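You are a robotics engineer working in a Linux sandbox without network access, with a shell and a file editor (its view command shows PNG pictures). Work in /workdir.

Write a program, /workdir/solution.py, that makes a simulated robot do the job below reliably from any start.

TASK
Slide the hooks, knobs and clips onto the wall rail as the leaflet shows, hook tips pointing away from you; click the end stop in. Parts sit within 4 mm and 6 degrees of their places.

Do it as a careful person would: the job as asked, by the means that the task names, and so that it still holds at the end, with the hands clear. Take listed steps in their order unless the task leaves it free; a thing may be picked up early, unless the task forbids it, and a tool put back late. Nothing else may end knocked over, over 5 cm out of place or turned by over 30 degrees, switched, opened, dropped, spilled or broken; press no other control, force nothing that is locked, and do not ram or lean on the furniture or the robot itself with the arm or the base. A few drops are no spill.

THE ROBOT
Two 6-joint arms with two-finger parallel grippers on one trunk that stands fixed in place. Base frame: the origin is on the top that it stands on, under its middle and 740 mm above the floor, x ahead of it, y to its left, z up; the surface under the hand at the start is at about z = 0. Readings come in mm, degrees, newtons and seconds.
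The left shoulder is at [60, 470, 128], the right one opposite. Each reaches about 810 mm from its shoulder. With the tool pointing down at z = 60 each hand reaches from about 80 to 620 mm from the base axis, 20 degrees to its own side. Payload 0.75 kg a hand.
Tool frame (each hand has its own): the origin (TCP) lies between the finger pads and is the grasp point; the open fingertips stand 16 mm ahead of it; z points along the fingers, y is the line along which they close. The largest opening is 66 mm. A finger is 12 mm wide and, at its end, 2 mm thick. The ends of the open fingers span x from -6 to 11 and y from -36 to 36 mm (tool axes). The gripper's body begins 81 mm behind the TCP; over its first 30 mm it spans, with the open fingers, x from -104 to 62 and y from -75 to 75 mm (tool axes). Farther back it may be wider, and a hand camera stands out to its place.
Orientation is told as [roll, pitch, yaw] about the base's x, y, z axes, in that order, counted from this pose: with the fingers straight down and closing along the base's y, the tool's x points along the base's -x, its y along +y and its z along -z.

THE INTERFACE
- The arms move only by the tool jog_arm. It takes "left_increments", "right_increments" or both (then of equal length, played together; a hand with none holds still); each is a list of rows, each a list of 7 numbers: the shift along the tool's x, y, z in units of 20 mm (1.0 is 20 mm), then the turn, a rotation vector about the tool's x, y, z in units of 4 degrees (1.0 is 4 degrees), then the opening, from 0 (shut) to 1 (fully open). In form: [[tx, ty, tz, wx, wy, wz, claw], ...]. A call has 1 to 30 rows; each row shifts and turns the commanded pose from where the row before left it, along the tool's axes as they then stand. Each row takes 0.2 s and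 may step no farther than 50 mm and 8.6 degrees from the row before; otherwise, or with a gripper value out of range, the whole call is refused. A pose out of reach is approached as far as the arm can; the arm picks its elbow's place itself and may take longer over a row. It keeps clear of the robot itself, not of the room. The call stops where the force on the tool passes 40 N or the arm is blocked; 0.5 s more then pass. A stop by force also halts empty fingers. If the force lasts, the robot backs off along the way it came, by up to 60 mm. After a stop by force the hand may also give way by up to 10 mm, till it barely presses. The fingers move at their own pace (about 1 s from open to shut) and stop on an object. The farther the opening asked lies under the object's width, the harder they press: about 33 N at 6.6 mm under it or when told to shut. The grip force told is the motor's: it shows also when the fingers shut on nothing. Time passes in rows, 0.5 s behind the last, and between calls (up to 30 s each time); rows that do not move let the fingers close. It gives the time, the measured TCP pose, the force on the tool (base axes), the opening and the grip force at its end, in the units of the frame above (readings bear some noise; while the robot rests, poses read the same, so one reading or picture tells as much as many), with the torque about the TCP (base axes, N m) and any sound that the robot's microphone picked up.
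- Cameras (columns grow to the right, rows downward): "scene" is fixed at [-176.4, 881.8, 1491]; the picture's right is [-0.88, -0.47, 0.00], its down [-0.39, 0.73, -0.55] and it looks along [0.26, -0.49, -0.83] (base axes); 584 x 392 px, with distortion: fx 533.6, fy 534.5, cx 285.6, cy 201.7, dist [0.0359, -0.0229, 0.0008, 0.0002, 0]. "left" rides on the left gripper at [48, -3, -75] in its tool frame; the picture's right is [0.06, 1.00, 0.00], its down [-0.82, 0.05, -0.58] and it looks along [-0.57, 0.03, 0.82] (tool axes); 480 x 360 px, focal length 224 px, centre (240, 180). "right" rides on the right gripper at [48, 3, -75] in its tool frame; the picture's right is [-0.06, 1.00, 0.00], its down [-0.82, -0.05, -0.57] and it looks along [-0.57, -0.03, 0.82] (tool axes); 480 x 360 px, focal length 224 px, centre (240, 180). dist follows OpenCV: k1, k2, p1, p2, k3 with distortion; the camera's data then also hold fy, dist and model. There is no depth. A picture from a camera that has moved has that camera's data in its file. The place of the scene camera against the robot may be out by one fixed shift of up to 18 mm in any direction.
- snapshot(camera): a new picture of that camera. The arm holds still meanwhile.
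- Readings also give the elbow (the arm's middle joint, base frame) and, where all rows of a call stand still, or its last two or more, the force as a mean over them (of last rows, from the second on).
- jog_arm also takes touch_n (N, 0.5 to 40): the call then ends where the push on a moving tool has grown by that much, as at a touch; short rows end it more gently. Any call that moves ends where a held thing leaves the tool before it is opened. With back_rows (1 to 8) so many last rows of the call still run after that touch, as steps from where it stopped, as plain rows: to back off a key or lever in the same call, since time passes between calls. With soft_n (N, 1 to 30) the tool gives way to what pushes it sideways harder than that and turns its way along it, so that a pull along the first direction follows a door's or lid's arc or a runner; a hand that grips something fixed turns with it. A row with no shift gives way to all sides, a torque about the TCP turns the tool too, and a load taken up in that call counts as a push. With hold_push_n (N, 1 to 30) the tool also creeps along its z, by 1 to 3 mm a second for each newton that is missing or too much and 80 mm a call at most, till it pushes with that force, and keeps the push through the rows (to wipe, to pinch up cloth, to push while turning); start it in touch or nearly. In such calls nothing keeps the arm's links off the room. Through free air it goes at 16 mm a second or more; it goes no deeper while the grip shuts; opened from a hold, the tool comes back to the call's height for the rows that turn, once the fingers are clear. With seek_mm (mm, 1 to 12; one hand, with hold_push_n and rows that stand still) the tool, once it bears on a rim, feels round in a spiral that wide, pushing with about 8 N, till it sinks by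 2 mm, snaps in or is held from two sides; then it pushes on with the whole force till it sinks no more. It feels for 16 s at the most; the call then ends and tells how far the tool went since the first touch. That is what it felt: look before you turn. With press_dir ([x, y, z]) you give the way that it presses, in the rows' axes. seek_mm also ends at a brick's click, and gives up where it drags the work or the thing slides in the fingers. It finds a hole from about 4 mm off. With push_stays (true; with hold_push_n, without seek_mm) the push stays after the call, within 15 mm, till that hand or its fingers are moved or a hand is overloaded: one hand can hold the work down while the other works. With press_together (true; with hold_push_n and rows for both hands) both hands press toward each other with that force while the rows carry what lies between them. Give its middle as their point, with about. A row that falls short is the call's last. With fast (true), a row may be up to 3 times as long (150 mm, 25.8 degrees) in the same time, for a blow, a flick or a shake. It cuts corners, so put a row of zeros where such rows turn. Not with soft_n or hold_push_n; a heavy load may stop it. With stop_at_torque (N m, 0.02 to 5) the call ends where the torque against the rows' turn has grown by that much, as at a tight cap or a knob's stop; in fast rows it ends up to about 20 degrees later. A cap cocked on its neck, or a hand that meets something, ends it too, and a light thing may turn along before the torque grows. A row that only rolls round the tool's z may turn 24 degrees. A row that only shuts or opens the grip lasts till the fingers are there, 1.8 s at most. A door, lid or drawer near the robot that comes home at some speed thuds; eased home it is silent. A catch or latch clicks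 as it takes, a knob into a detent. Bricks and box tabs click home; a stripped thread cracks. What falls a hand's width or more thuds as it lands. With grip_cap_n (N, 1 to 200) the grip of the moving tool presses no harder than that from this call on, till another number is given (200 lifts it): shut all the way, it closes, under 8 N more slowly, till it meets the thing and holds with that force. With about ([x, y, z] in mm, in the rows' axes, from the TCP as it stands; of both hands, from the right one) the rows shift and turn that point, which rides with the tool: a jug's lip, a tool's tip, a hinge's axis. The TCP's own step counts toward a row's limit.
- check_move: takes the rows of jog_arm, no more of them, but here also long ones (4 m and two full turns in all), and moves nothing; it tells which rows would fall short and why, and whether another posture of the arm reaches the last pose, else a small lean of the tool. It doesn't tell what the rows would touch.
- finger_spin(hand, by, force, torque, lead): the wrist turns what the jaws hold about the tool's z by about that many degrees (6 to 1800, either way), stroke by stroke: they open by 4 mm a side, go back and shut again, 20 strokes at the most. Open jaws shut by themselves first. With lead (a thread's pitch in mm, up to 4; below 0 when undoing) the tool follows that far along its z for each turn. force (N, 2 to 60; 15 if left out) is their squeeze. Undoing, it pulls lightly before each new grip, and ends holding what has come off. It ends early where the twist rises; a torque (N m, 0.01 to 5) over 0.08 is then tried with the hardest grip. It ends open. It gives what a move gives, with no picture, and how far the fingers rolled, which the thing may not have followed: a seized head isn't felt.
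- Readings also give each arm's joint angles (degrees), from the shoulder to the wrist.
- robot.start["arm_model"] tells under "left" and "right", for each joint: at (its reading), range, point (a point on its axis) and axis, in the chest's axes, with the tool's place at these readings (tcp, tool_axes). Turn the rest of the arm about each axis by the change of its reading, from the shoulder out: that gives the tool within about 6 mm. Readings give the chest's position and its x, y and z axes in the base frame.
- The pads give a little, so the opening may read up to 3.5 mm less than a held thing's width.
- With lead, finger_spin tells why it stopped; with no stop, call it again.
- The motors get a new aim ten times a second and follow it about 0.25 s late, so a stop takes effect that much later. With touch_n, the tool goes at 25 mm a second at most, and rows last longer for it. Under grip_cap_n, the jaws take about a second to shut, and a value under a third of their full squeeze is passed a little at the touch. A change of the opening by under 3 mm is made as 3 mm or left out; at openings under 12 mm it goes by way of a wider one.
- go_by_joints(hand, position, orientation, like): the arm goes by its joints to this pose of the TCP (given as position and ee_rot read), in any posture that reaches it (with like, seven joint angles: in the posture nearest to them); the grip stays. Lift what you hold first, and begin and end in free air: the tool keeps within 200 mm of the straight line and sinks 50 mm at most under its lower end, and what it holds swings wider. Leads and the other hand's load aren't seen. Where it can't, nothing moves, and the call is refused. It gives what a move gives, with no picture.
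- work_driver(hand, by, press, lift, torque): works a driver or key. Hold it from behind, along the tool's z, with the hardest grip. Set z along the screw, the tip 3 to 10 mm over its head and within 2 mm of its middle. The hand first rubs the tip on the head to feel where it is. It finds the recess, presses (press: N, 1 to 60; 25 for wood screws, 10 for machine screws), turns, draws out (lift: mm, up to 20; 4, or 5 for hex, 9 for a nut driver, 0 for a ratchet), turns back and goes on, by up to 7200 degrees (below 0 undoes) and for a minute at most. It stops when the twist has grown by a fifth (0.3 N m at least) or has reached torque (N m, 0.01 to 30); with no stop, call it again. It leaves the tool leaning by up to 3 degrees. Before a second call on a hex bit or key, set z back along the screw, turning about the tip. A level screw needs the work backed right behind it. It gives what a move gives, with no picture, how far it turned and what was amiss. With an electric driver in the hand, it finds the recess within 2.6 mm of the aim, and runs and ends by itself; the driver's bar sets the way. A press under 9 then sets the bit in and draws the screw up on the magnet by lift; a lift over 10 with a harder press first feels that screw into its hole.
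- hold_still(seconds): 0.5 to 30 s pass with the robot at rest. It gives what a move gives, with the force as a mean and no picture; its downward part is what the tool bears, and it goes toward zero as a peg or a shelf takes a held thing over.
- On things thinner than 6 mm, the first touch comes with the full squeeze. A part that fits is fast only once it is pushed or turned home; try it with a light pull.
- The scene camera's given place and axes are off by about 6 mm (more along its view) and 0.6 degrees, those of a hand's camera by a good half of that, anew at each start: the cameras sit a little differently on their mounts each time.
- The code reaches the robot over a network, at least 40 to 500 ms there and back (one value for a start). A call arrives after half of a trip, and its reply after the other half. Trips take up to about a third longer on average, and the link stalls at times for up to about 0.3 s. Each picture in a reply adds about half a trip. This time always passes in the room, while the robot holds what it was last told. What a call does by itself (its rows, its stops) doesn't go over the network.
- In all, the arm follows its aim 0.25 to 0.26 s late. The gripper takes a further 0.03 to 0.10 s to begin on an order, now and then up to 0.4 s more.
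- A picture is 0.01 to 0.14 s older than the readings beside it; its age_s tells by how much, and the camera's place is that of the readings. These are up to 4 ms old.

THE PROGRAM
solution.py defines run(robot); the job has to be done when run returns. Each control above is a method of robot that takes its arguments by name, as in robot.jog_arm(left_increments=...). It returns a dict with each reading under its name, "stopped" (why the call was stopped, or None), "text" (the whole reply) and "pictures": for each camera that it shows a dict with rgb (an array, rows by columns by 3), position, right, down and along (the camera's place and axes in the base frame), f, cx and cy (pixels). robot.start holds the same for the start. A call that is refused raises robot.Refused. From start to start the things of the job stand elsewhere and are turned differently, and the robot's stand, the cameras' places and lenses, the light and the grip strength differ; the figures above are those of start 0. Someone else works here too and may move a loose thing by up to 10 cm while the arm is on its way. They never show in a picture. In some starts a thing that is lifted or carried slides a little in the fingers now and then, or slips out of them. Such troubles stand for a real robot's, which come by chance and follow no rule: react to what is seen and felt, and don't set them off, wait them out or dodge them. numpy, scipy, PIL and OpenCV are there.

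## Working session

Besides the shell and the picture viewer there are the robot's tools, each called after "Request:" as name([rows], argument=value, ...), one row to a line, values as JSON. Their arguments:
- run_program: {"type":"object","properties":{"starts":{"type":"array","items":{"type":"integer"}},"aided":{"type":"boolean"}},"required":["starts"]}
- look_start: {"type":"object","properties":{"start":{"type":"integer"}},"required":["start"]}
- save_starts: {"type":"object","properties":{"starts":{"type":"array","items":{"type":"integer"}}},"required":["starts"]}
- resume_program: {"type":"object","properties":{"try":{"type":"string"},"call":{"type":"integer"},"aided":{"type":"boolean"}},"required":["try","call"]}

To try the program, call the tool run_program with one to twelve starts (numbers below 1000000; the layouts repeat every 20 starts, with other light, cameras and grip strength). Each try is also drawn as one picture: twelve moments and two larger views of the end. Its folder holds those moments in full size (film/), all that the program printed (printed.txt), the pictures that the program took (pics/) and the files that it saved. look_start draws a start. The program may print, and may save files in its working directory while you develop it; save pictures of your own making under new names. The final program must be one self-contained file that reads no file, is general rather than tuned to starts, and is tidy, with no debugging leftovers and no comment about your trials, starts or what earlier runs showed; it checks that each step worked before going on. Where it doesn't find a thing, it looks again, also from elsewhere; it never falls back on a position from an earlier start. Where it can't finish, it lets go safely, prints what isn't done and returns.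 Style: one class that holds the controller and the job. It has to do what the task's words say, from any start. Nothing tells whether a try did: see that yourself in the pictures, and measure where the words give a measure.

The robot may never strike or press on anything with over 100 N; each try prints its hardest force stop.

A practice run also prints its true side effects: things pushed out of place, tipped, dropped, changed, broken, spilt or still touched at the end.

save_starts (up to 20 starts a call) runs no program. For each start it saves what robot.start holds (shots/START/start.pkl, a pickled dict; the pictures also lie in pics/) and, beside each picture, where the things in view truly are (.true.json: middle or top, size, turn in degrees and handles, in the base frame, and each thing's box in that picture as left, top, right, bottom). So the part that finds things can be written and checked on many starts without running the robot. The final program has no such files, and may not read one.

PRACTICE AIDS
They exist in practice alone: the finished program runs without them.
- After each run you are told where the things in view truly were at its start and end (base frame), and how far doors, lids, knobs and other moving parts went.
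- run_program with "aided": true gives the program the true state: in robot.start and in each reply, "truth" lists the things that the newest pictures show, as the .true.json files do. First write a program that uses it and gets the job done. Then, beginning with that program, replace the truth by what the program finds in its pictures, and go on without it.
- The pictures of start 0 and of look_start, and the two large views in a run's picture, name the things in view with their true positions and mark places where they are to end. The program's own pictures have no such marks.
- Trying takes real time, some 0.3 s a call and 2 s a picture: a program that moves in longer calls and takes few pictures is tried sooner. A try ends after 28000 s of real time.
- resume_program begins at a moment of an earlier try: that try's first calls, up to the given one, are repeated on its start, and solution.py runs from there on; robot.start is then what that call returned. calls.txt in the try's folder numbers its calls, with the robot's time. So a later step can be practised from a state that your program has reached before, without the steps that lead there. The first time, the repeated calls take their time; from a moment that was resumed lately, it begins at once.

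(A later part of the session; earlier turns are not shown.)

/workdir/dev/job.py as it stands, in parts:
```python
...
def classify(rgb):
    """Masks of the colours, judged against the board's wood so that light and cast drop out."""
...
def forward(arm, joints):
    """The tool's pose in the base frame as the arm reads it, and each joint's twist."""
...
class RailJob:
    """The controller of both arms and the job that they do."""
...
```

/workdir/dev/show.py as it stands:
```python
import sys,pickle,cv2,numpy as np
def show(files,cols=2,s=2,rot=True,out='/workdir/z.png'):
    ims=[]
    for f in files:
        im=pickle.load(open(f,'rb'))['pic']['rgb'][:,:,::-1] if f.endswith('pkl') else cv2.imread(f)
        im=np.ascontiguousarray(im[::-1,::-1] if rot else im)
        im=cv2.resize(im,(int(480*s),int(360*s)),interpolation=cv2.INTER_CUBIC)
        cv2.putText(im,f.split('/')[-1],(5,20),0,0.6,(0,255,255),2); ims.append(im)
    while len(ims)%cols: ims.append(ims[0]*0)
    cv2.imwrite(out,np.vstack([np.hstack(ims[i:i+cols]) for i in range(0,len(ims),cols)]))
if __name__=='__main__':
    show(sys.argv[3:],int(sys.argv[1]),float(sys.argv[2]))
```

View /workdir/runs/014_start0/film.png

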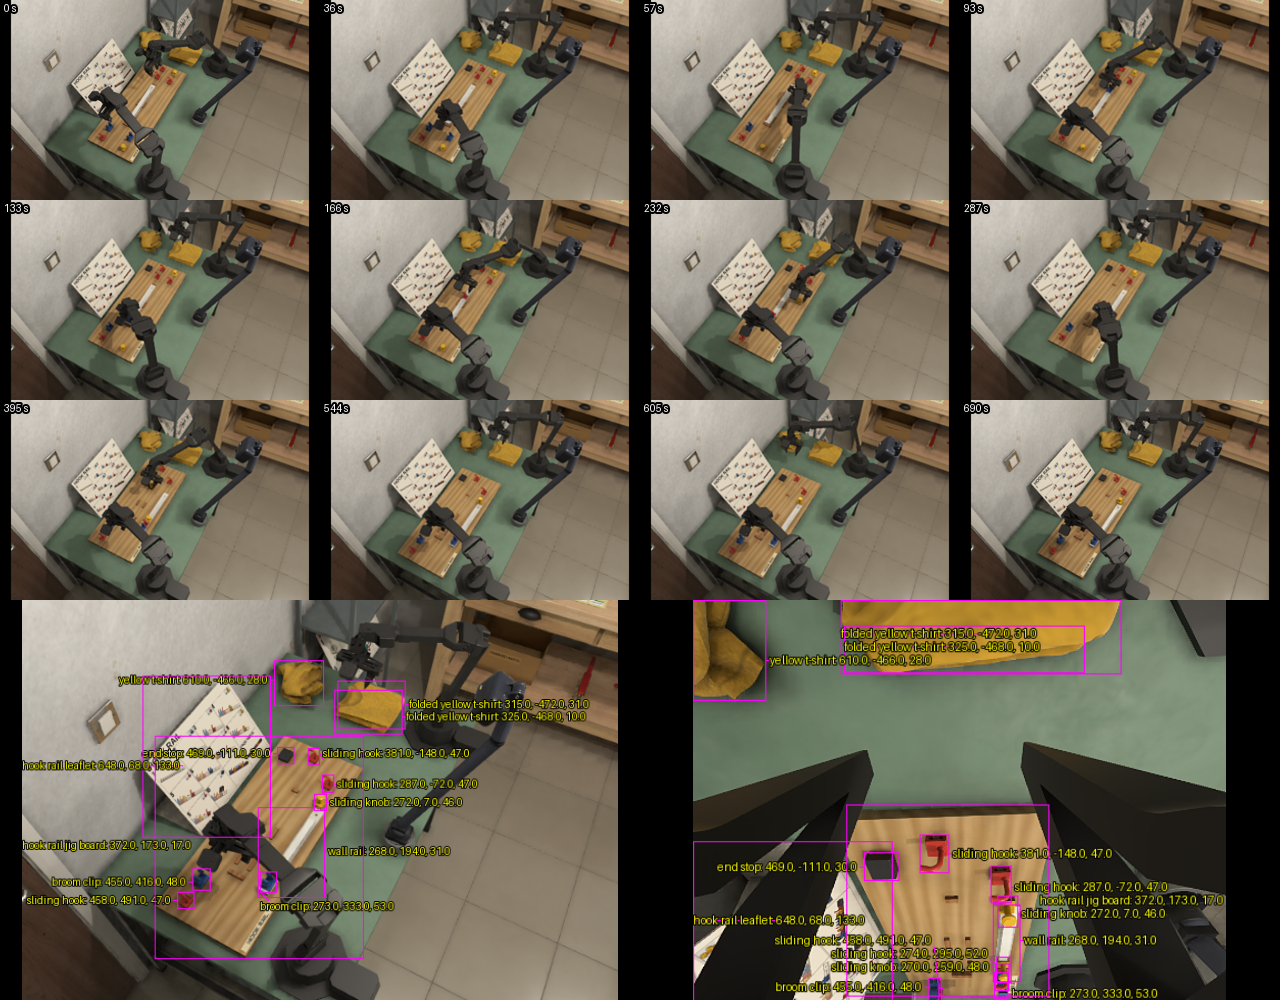

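```bash
cd /workdir && sed -n 326,378p runs/014_start0/printed.txt | cut -c1-220; n=$(sed -n 326,378p runs/014_start0/printed.txt | grep -oE "LOOK [0-9]+" | awk '{printf "runs/014_start0/v%03d.jpg ", $2}' | cut -d' ' -f3-8); python dev/show.py 3 1.33 $n
```

```text
[ 244  258.2] ADVANCE knob
[ 244  258.2]   PICK left knob 
[ 244  258.2]     PARK right
[ 245  259.4]       move right [ -2.3 122.6  76. ] err [-0.1 -0.3  1.3] [ 0.3 -0.2  0.1] F [-2.6, -3.8, -2.1] lag [ 0.1  0.8 -3.9  0.2  2.1  0. ]
[ 246  262.5]       move right [ -40.  -278.7  167.7] err [ 9.4  1.4 16.7] [ 1.  -1.4  0. ] F [2.3, 0.1, 0.5] lag [ 1.1  0.3 -0.2 -0.8  0.3  1.1]
[ 247  265.2]     move left [  0.2 123.8  86. ] err [ 0.2  6.8 -7.7] [-0.2 -1.7 -0.1] F [-3.3, 4.0, -0.3] lag [-0.2 -0.1 -1.6  0.6  0.9 -0.4]
[ 248  265.2]     LOOK 93 left 0.14s shift [ 1.3 -0.6  0.1 -0.3 -0.   0.1] jig 0.53 rail 1.00/84 [-0.4  0.9  0. ] fing 1.00 | knob 0.77/1.00 [  0.1 123.8  -0.5]
[ 249  266.6]     move left [  0.1 123.7  65.1] err [ 1.4 -2.9  5.1] [-0.   0.2  0.4] F [3.1, -3.6, 0.7] lag [-0.2 -0.8  0.6  0.4 -0.4  0. ]
[ 250  266.6]     LOOK 94 left 0.15s shift [ 0.   0.7  1.   0.  -0.  -0. ] jig 0.55 rail 1.00/93 [-0.5  0.9  0. ] fing 1.00 | knob 0.71/1.00 [  0.3 123.8  -0.6]
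[ 251  268.5]     move left [  0.3 123.8  30.1] err [ 2.   0.4 -3.4] [-0.2 -0.3 -0.1] F [0.3, -0.8, 1.5] lag [ 0.  -1.4  1.1  0.4 -0.6  0.1]
[ 252  269.4]      nudge [  0.3 123.8  30.1] err [ 0.4  0.6 -6.2] [-0.2 -0.5 -0.3] F [2.3, -2.3, 0.0]
[ 253  270.3]      nudge [  0.3 123.8  30.1] err [-0.2 -1.   2.6] [ 0.3  0.1 -0.3] F [3.7, -4.0, 1.9]
[ 254  270.3]     LOOK 95 left 0.12s shift [-0.   0.   0.4  0.  -0.   0. ] jig 0.60 rail 1.00/95 [-0.4  0.9  0. ] fing 0.96 | knob 0.72/1.00 [  0.5 123.6   0.2]
[ 255  271.8]     move left [  0.5 123.6  15.1] err [1.1 1.4 4.5] [-0.1  0.4  0.1] F [-0.5, 0.3, 0.2] lag [ 0.2 -1.3  1.1  0.3 -0.6  0. ]
[ 256  272.6]      nudge [  0.5 123.6  15.1] err [ 0.2 -0.9  0.9] [-0.3  0.3  0. ] F [-2.7, 3.6, 0.2]
[ 257  272.6]     LOOK 96 left 0.13s shift [ 0.  -0.3  0.6  0.1 -0.1  0. ] jig 0.53 rail 0.99/99 [-0.4  0.9  0. ] fing 0.87 | knob 0.60/1.00 [  0.5 123.4   0.6]
[ 258  273.8]      nudge [  0.4 123.3  10.2] err [ 0.1  0.  -0.1] [-0.3  0.1  0.8] F [0.7, -1.1, 2.2]
[ 260  275.1]     LOOK 97 left 0.09s shift [-0.1  0.4  0.1  0.1 -0.   0. ] jig 0.71 rail 1.00/97 [-0.3  0.8  0. ] fing 0.00
[ 260  275.1]          held knob 0.53 rail-rel [  0.6 122.8   4.4   1.1   0.    0.7] tips in part [-0.1 -0.1  5.3] op 29.0
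[ 260  275.1]   SLIDE left 241.0
[ 261  277.7]     move left [ -0.5 183.5   6.3] err [-0.5 -1.8  3.9] [0.5 0.6 0.1] F [4.9, -7.0, 2.6] lag [ 0.2 -1.4  1.5  0.2 -0.9  0. ]
[ 262  277.7]     LOOK 98 left 0.10s shift [-0.1 -0.1 -0.4 -0.1  0.2 -0.2] jig 0.56 rail 0.92/65 [-0.4  0.8  0. ] fing 0.00
[ 262  277.7]          held knob 0.56 rail-rel [ -0.2 181.6   5.3   0.5  -0.4   0.3] tips in part [-0.1 -0.6  5.3] op 29.0
[ 263  280.1]     move left [ -0.7 233.3   6.3] err [-0.3 -0.8  4.9] [ 1.   0.8 -0.4] F [5.8, -4.3, 3.7] lag [ 0.2 -1.4  1.5  0.2 -0.9  0. ]
[ 264  280.1]     LOOK 99 left 0.12s shift [-1.2 -0.   0.4 -0.2  0.1 -0.1] jig 0.73 rail 0.97/60 [-0.2  0.8  0.1] fing 0.00 | hook 0.80/0.66 [ -1.  272.1   1.7]
[ 264  280.1]          held knob 0.38 rail-rel [ -0.2 235.1   5.    3.1  -0.8   0.7] tips in part [-0.2 -1.9  5.8] op 29.0
[ 265  280.1]     LOOK 100 left 0.12s shift [-0.1  0.   0.1 -0.  -0.1  0. ] jig 0.71 rail 0.94/59 [-0.2  0.8  0.1] fing 0.00 | hook 0.82/0.67 [ -1.  272.    1.5]
[ 265  280.1]          held knob 0.49 rail-rel [ -0.3 236.9   7.5  10.9  -0.1   0.3] tips in part [-0.1 -3.2  3.7] op 29.0
Trying again: the knob isn't seen in the fingers
[ 265  280.1] LET_GO left
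[ 266  282.5]   move left [ -1.  234.5  71.7] err [-2.9  1.1 -6.2] [ 0.  -0.4 -0.1] F [2.4, -2.9, -1.1] lag [-0.1 -1.5  0.3  0.5  0.1 -0.4]
[ 267  284.1]   move left [-85.1 236.8  71.7] err [-0.5  0.4  4.2] [ 0.2 -0.3  0. ] F [2.1, -3.4, -1.4] lag [-0.3 -1.1  0.8  1.  -0.7 -1. ]
[ 268  285.4]   move left [-85.1 236.8  23.7] err [0.7 1.6 3.1] [0.1 0.5 0.1] F [0.0, -1.0, 0.5] lag [ 0.1 -0.4  0.4  0.6 -0.6 -0.3]
[ 268  285.4]   SET_DOWN left 
[ 269  286.3]      nudge [-85.1 236.8  11.7] err [ 0.6 -0.7 -0.1] [ 0.   0.2 -0.1] F [0.7, 0.6, 1.9]
[ 270  287.1]      nudge [-85.1 236.8   6.7] err [ 0.9 -1.8  3.9] [ 0.3  0.7 -0. ] F [-0.7, 1.6, 13.9]
[ 271  288.0]      nudge [-85.1 236.8   6.7] err [ 1.1 -2.2  3.8] [ 0.4  0.8 -0.1] F [-0.4, 1.6, 15.5]
[ 272  288.9]      nudge [-85.1 236.8   6.7] err [ 1.1 -2.3  3.7] [ 0.4  0.8 -0.1] F [-2.1, 2.2, 19.9]
[ 273  289.8]      nudge [-85.1 236.8   6.7] err [ 1.2 -2.4  3.6] [ 0.4  0.9 -0.2] F [-1.2, -0.3, 25.7]
[ 274  290.6]      nudge [-85.1 236.8   6.7] err [ 1.2 -2.4  3.4] [ 0.6  0.9 -0.3] F [0.6, -1.1, 26.7]
[ 275  291.5]      nudge [-85.1 236.8   6.7] err [ 1.2 -2.5  3.1] [ 0.4  1.1 -0.3] F [0.7, -2.7, 30.4]
[ 276  292.5]      nudge [-85.1 236.8   6.7] err [ 1.2 -2.4  3.2] [ 0.7  0.7 -0. ] F [1.3, -3.1, 24.0]
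[ 277  293.5]      nudge [-85.1 236.8   6.7] err [ 1.  -2.   2.9] [ 0.6  0.5 -0. ] F [2.7, -6.8, 33.1]
[ 278  294.4]      nudge [-85.1 236.8   1.7] err [ 1.1 -1.7  7.7] [0.5 0.5 0.2] F [2.9, -7.4, 36.2]
[ 278  294.4]     RELEASE left
[ 281  298.1]     move left [-82.5 240.1  76. ] err [ -6.5  14.2 -29. ] [-3.1 -4.3 -0.2] F [-0.7, 0.2, -2.5] lag [ 0.1 -0.7  0.5  0.2 -0.2  0.2]
[ 282  299.1]   move left [-89.  254.2  76. ] err [-0.1 -0.6 -0.9] [-0.  0. -0.] F [-0.3, 1.2, -1.9] lag [ 0.1 -0.9  0.4  0.2 -0.   0.1]
[ 283  299.1]   LOOK 101 left 0.45s shift [-0.5  0.4 -0.6  0.5 -0.1 -0.1] jig 0.98 rail 0.00/0 [-0.2  0.8  0.1] fing 0.98 | hook 0.80/1.00 [-103.   295.7   -2.3] | knob 0.80/1.00 [-104.4  256.5   90.2]
[ 283  299.1]        LOST knob [-83.9 238.6   0.    0.    0.   -0.1] 0.00/1.00
[ 283  299.1]        NEW hook [-103.   295.7    0.    -0.    -0.    -2.3] 0.80/1.00
[ 283  299.1]        NEW knob [-104.4  256.5    0.1   -0.1    0.    90.2] 0.80/1.00
[ 283  299.1] LET_GO right
[ 283  299.1] ADVANCE knob
```

View /workdir/z.png

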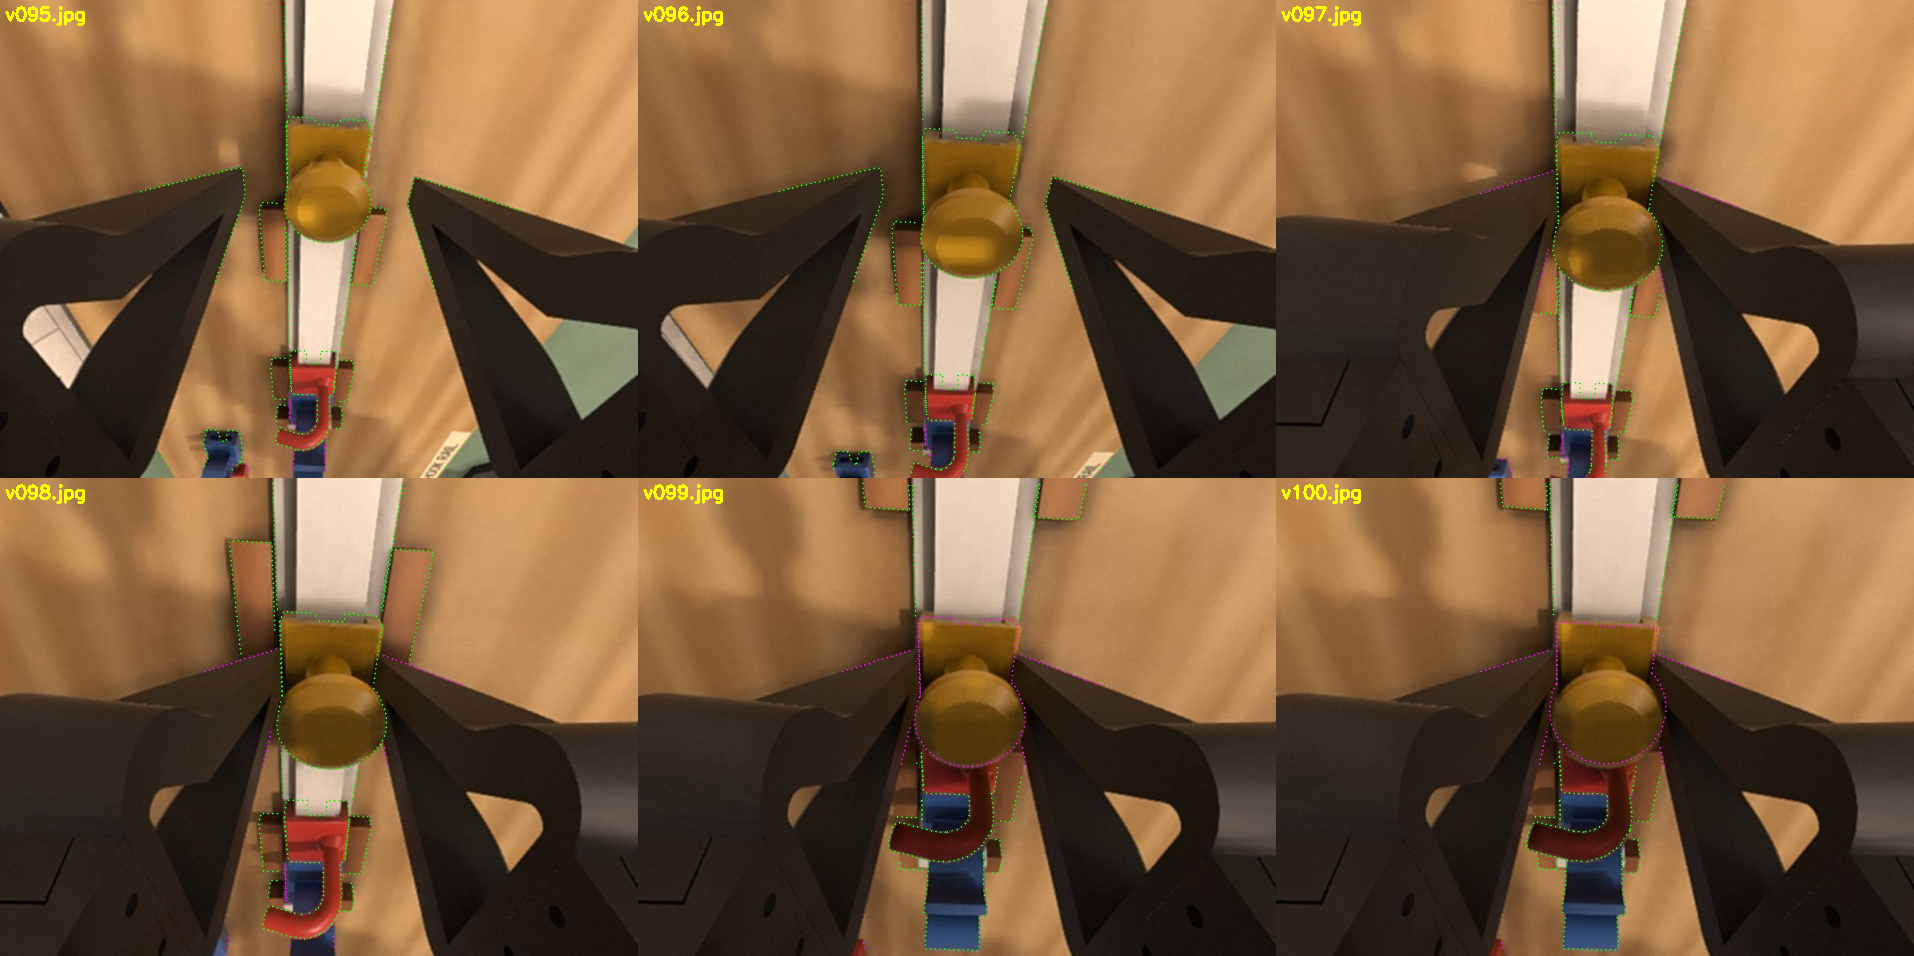

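```bash
cd /workdir && ls runs/014_start0/pics | head -5; ls runs/014_start0/pics | wc -l; cat > dev/masks.py <<'E'
import sys,cv2,numpy as np
sys.path.insert(0,'/workdir/dev')
from job import classify
COL={'wood':(120,170,210),'dim':(60,60,60),'white':(255,255,255),'charcoal':(130,130,130),'green':(0,140,0),'brown':(40,70,130),'red':(0,0,255),'yellow':(0,230,255),'blue':(255,60,0)}
def mk(f,s=1.33):
    bgr=cv2.imread(f); m=classify(bgr[:,:,::-1].astype(np.float32))
    o=np.zeros_like(bgr)
    for k,c in COL.items(): o[m[k]>0]=c
    return np.vstack([cv2.resize(x,None,fx=s,fy=s,interpolation=cv2.INTER_CUBIC if x is bgr else cv2.INTER_NEAREST) for x in (bgr,o)])
if __name__=='__main__':
    cv2.imwrite('/workdir/z.png',np.hstack([mk(f) for f in sys.argv[1:]]))
E
ls runs/014_start0/pics | grep png | sed -n 98,104p
```

```text
000_left.json
000_left.png
000_right.json
000_right.png
000_scene.json
518
288_left.png
292_left.png
295_left.png
297_left.png
299_left.png
300_left.png
319_left.png
```

```bash
cd /workdir && python dev/masks.py runs/014_start0/pics/{295,299,216}_left.png 2>&1 || ls runs/014_start0/pics | grep png | sed -n 60,80p
```

```text
(no output)
```

View /workdir/z.png

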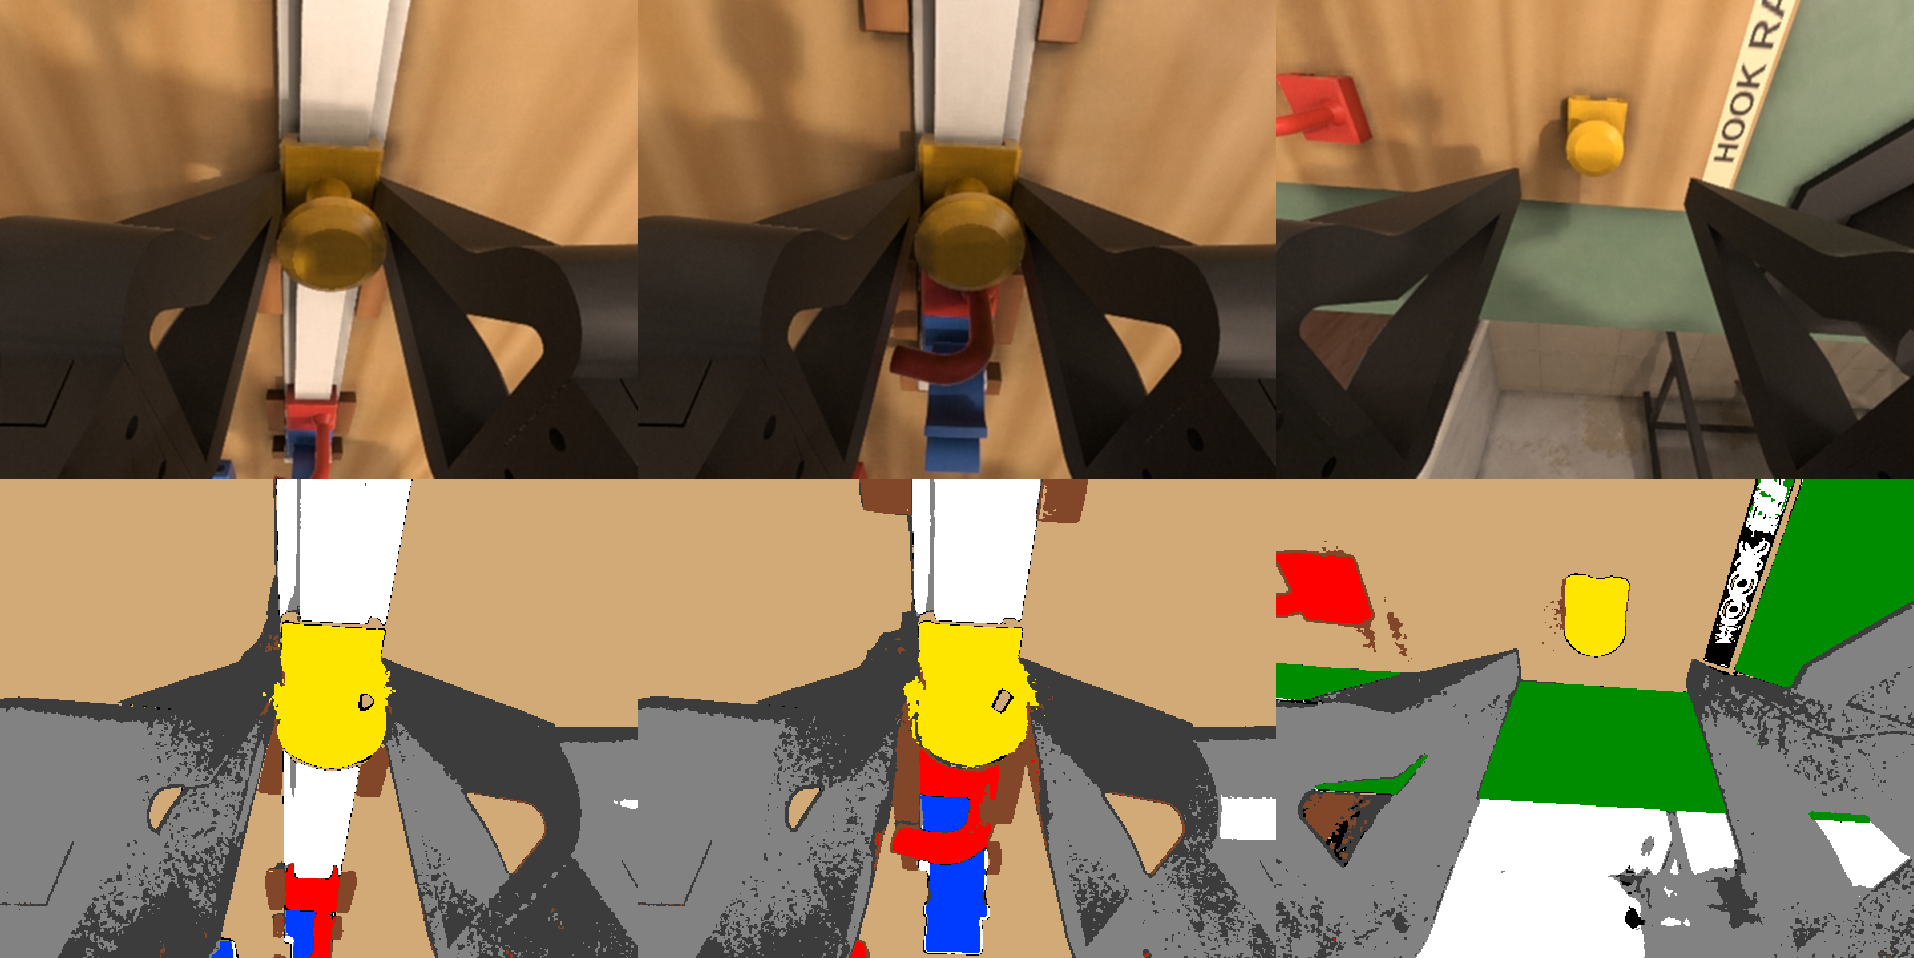

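```bash
cd /workdir && cat > dev/an5.py <<'E'
import sys,pickle,glob,numpy as np
sys.path.insert(0,'/workdir/dev')
from job import *
np.set_printoptions(precision=2,suppress=True,linewidth=200)
def load(run):
    R=[eval(l) for l in open(run+'/joints.log')]
    return [SimpleNamespace(name=r[0],touch=r[1],held=r[2],n=r[3],j0=np.array(r[4]),goal=np.array(r[5]),aim=np.array(r[6]),j=np.array(r[7]),way=np.array(r[8]),F=np.array(r[9]),M=np.array(r[10])) for r in R]
def job_for(run):
    st=int(run.split('start')[1]); s=pickle.load(open(f'/workdir/shots/{st if st<40 else 0}/start.pkl','rb'))
    return RailJob(SimpleNamespace(start=s))
if __name__=='__main__':
    run=sys.argv[1]; D=load(run); J=job_for(run)
    import matplotlib; matplotlib.use('Agg'); import matplotlib.pyplot as plt
    fig,ax=plt.subplots(4,6,figsize=(24,14))
    for a,name in enumerate(('left','right')):
        arm=getattr(J,name); d=[x for x in D if x.name==name]
        tau=[];reach=[]
        for x in d:
            fr,col=forward(arm,x.j); p=fr[:3,3]/1000
            w=np.r_[x.F, x.M+np.cross(p,x.F)]
            tau.append((col*np.degrees(1)*np.r_[[1e-3]*3,1,1,1][:,None]).T@w); reach.append(norm((fr[:3,3]-arm.points[1])[:2]))
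        tau=np.array(tau); reach=np.array(reach); e=np.array([x.aim-x.j for x in d]); mv=np.array([x.j-x.j0 for x in d]); way=np.array([x.way for x in d]); t=np.array([x.touch for x in d])>0
        big=np.array([x.n>1 for x in d])
        for k in range(6):
            ax[2*a,k].scatter(tau[:,k],e[:,k],c=reach,s=12); ax[2*a,k].set_title(f'{name} j{k} aim-q vs tau'); ax[2*a,k].grid()
            for sg,c in ((1,'r'),(-1,'b')):
                m=(~t)&(mv[:,k]*sg>.15)&(way[:,k]==sg)
                ax[2*a+1,k].scatter(reach[m&big],e[m&big,k],c=c,s=14); ax[2*a+1,k].scatter(reach[m&~big],e[m&~big,k],c=c,s=20,marker='x')
            ax[2*a+1,k].grid()
    plt.tight_layout(); plt.savefig('/workdir/z.png',dpi=80)
E
python dev/an5.py runs/014_start0
```

```text
Traceback (most recent call last):
  File "/workdir/dev/an5.py", line 13, in <module>
    import matplotlib; matplotlib.use('Agg'); import matplotlib.pyplot as plt
    ^^^^^^^^^^^^^^^^^
ModuleNotFoundError: No module named 'matplotlib'
```

View /workdir/z.png

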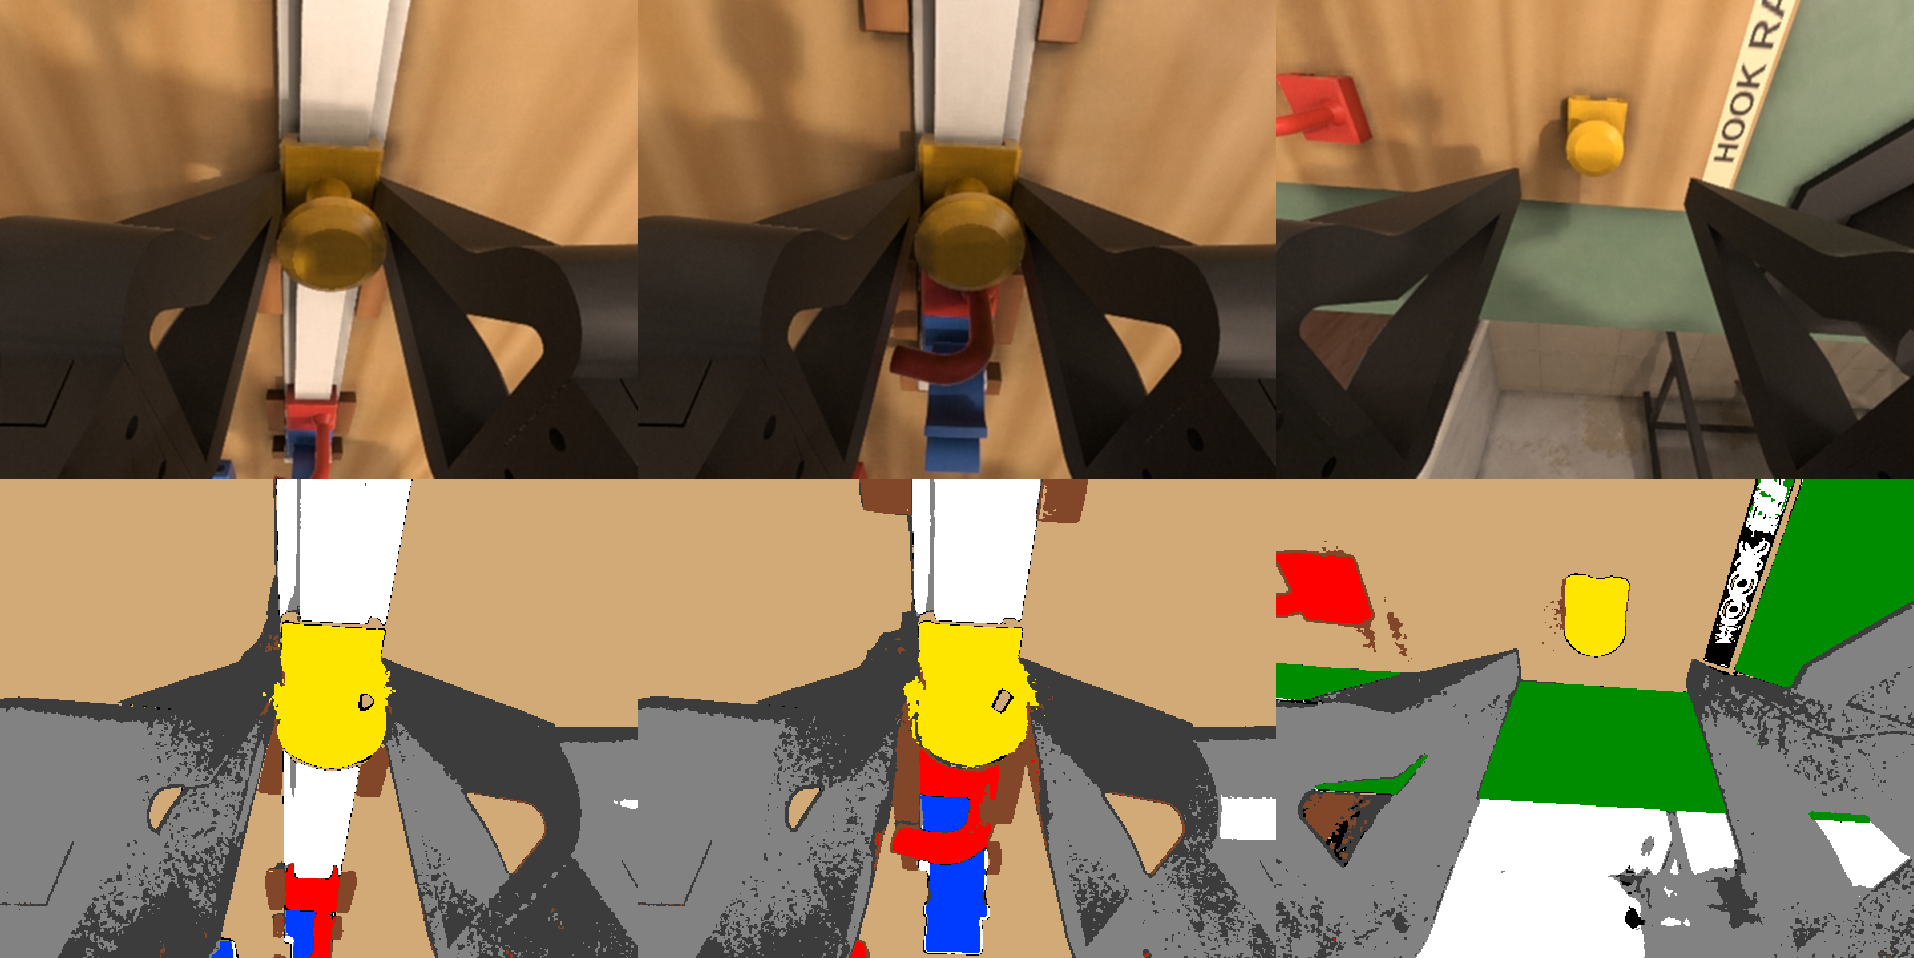

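```bash
cd /workdir && python - <<'E'
s=open('dev/an5.py').read()
a=s.index("if __name__")
s=s[:a]+'''def plot(series,title,W=300,H=230,yr=None):
    im=np.full((H,W,3),255,np.uint8)
    X=np.concatenate([s[0] for s in series]);Y=np.concatenate([s[1] for s in series])
    x0,x1=X.min(),X.max()+1e-6; y0,y1=yr or (Y.min(),Y.max()+1e-6)
    f=lambda x,y:(int(10+(x-x0)/(x1-x0)*(W-20)),int(H-15-(y-y0)/(y1-y0)*(H-35)))
    for g in np.arange(np.ceil(y0*2)/2,y1,.5): cv2.line(im,f(x0,g),f(x1,g),(120,120,120) if g==0 else (225,225,225))
    for xs,ys,c,r in series:
        for x,y in zip(xs,ys): cv2.circle(im,f(x,y),2,c,r)
    cv2.putText(im,f'{title} y{y0:.1f}..{y1:.1f} x{x0:.1f}..{x1:.1f}',(3,12),0,.4,(0,0,0)); cv2.rectangle(im,(0,0),(W-1,H-1),(0,0,0))
    return im
def taus(arm,x):
    fr,col=forward(arm,x.j); p=fr[:3,3]/1000
    w=np.r_[x.F, x.M+np.cross(p,x.F)]
    return (col*np.degrees(1)*np.r_[[1e-3]*3,1,1,1][:,None]).T@w, norm((fr[:3,3]-arm.points[1])[:2])
if __name__=='__main__':
    run=sys.argv[1]; D=load(run); J=job_for(run); rows=[]
    for a,name in enumerate(('left','right')):
        arm=getattr(J,name); d=[x for x in D if x.name==name]
        tau=np.array([taus(arm,x)[0] for x in d]); reach=np.array([taus(arm,x)[1] for x in d])
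        e=np.array([x.aim-x.j for x in d]); mv=np.array([x.j-x.j0 for x in d]); way=np.array([x.way for x in d]); t=np.array([x.touch or x.F[2]>8 for x in d])>0
        big=np.array([x.n>1 for x in d])
        rows.append(np.hstack([plot([(tau[~t,k],e[~t,k],(0,0,0),-1),(tau[t,k],e[t,k],(0,160,0),1)],f'{name} j{k} tau') for k in range(6)]))
        r=[]
        for k in range(6):
            S=[]
            for sg,c in ((1,(0,0,255)),(-1,(255,0,0))):
                m=(~t)&(mv[:,k]*sg>.15)&(way[:,k]==sg)
                S+=[(reach[m&big],e[m&big,k],c,-1),(reach[m&~big],e[m&~big,k],c,1)]
            r.append(plot(S,f'j{k} reach',yr=(-2.5,2.5)))
        rows.append(np.hstack(r))
    cv2.imwrite('/workdir/z.png',np.vstack(rows))
'''
open('dev/an5.py','w').write(s)
E
python dev/an5.py runs/014_start0
```

```text
(no output)
```

View /workdir/z.png

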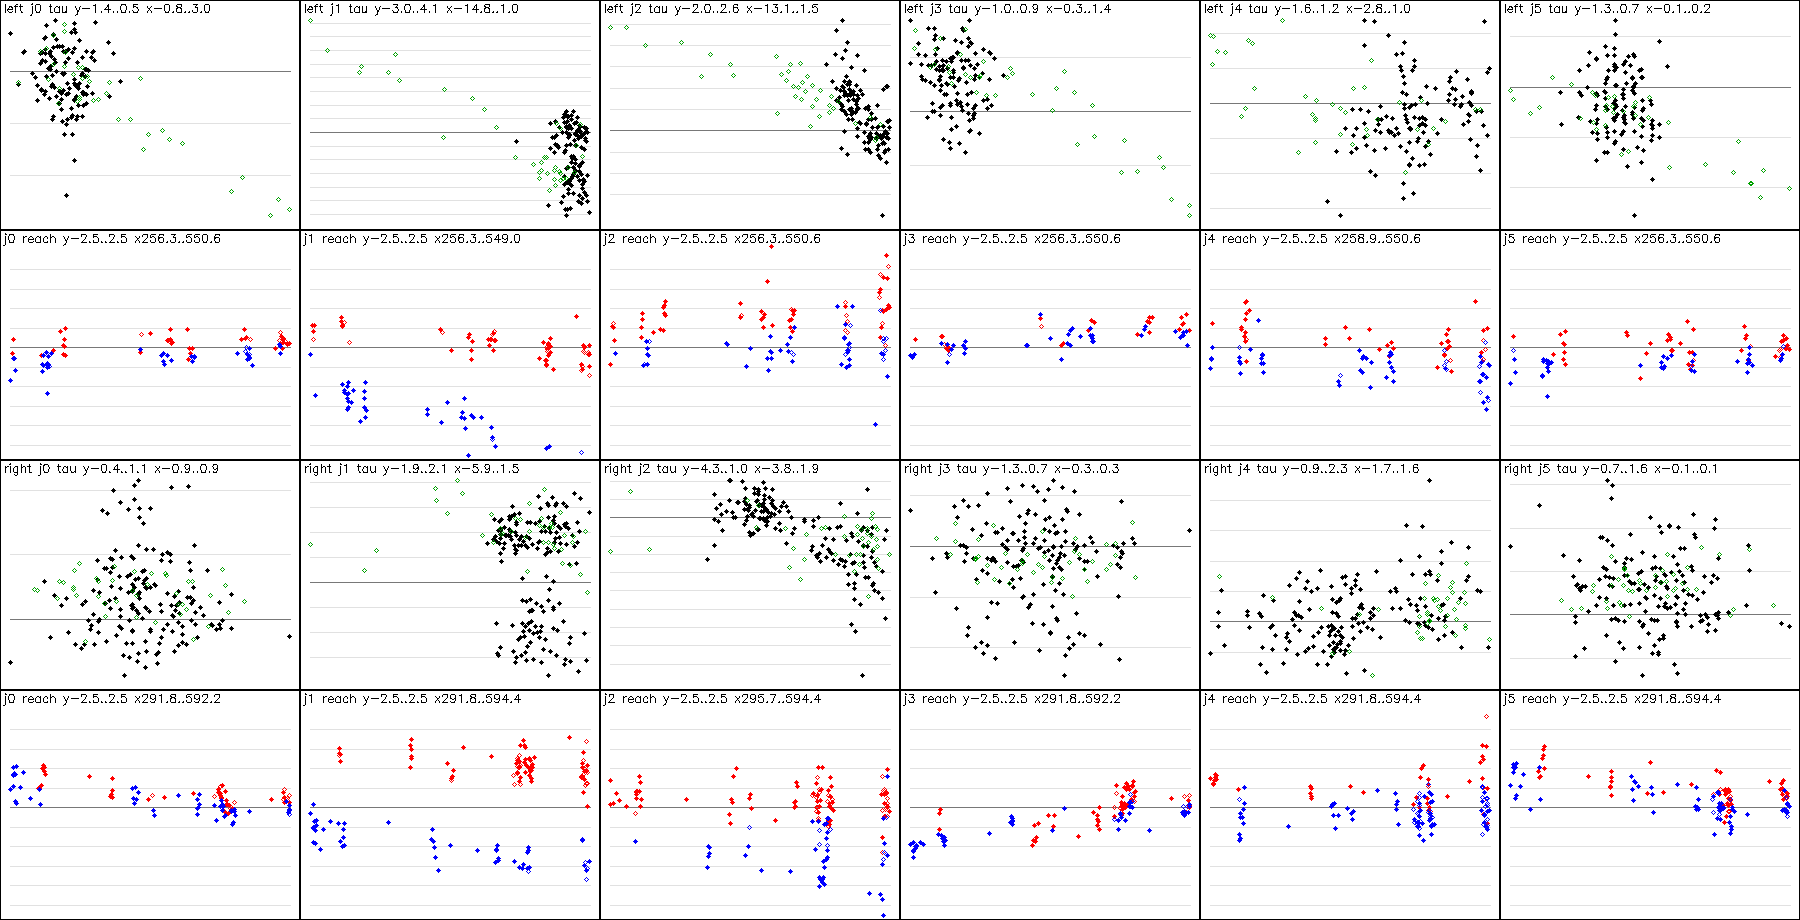

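```bash
cd /workdir && cat > dev/an6.py <<'E'
from an5 import *
for run in sys.argv[1:]:
  D=load(run); J=job_for(run)
  for name in ('left','right'):
    arm=getattr(J,name); d=[x for x in D if x.name==name]
    reach=np.array([taus(arm,x)[1] for x in d]); r=(reach-500)/200
    e=np.array([x.aim-x.j for x in d]); mv=np.array([x.j-x.j0 for x in d]); way=np.array([x.way for x in d]); t=np.array([x.touch or x.F[2]>8 for x in d])>0
    big=np.array([x.n>1 for x in d]); res=np.zeros_like(e)
    print(run,name,len(d))
    for k in range(6):
        m=(~t)&(mv[:,k]*way[:,k]>.15)
        A=np.c_[np.ones(len(d)),r,way[:,k],way[:,k]*r]
        c=np.linalg.lstsq(A[m],e[m,k],rcond=None)[0]; res[:,k]=e[:,k]-A@c
        ok=~t; p=ok[1:]&ok[:-1]; pb=p&big[1:]; ps=p&~big[1:]
        cc=lambda p:np.corrcoef(res[1:,k][p],res[:-1,k][p])[0,1]
        print(' j',k,c,'sd moved %.2f all %.2f  autocorr big %.2f small %.2f'%(res[m,k].std(),res[ok,k].std(),cc(pb),cc(ps)))
    C=[]
    for x,rr in zip(d,res):
        fr,col=forward(arm,x.j); tw=col@rr; C.append(np.r_[tw[:3]+np.cross(tw[3:],fr[:3,3]),np.degrees(tw[3:])])
    C=np.array(C); print(' cart sd',C[~t].std(0),'autocorr',np.array([np.corrcoef(C[1:,k][p],C[:-1,k][p])[0,1] for k in range(6)]))
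    print(np.corrcoef(res[~t].T))
E
cd dev && python an6.py ../runs/014_start0
```

```text
../runs/014_start0 left 161
 j 0 [-0.    0.18  0.16 -0.09] sd moved 0.19 all 0.17  autocorr big 0.11 small 0.72
 j 1 [-1.31 -0.94  1.24  0.39] sd moved 0.30 all 0.34  autocorr big 0.30 small 0.70
 j 2 [0.51 0.29 0.54 0.17] sd moved 0.48 all 0.47  autocorr big 0.04 small 0.37
 j 3 [0.45 0.4  0.12 0.04] sd moved 0.19 all 0.18  autocorr big 0.28 small 0.86
 j 4 [-0.28 -0.38  0.34 -0.04] sd moved 0.37 all 0.36  autocorr big 0.05 small 0.51
 j 5 [-0.15  0.1   0.17 -0.09] sd moved 0.26 all 0.24  autocorr big 0.19 small 0.48
 cart sd [1.4  1.28 2.59 0.28 0.23 0.16] autocorr [0.32 0.28 0.01 0.3  0.29 0.29]
[[ 1.   -0.16  0.04 -0.13  0.04  0.67]
 [-0.16  1.   -0.53  0.04  0.23 -0.14]
 [ 0.04 -0.53  1.   -0.06 -0.74  0.09]
 [-0.13  0.04 -0.06  1.   -0.03 -0.34]
 [ 0.04  0.23 -0.74 -0.03  1.   -0.1 ]
 [ 0.67 -0.14  0.09 -0.34 -0.1   1.  ]]
../runs/014_start0 right 209
 j 0 [ 0.17 -0.49  0.13  0.05] sd moved 0.22 all 0.20  autocorr big 0.35 small 0.86
 j 1 [-0.06 -0.5   1.15  0.15] sd moved 0.29 all 0.30  autocorr big 0.16 small 0.31
 j 2 [-0.54 -0.34  0.71  0.2 ] sd moved 0.58 all 0.58  autocorr big 0.16 small 0.43
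 j 3 [-0.14  0.72  0.12  0.06] sd moved 0.27 all 0.26  autocorr big 0.40 small 0.78
 j 4 [ 0.22  0.07  0.37 -0.02] sd moved 0.40 all 0.38  autocorr big 0.15 small 0.27
 j 5 [ 0.29 -0.6   0.19  0.02] sd moved 0.30 all 0.30  autocorr big 0.33 small 0.77
 cart sd [1.35 1.38 2.4  0.3  0.24 0.16] autocorr [0.39 0.34 0.1  0.3  0.33 0.36]
[[ 1.   -0.03  0.01 -0.61  0.13  0.8 ]
 [-0.03  1.   -0.63  0.13  0.35 -0.01]
 [ 0.01 -0.63  1.   -0.01 -0.77 -0.01]
 [-0.61  0.13 -0.01  1.   -0.2  -0.71]
 [ 0.13  0.35 -0.77 -0.2   1.    0.16]
 [ 0.8  -0.01 -0.01 -0.71  0.16  1.  ]]
```

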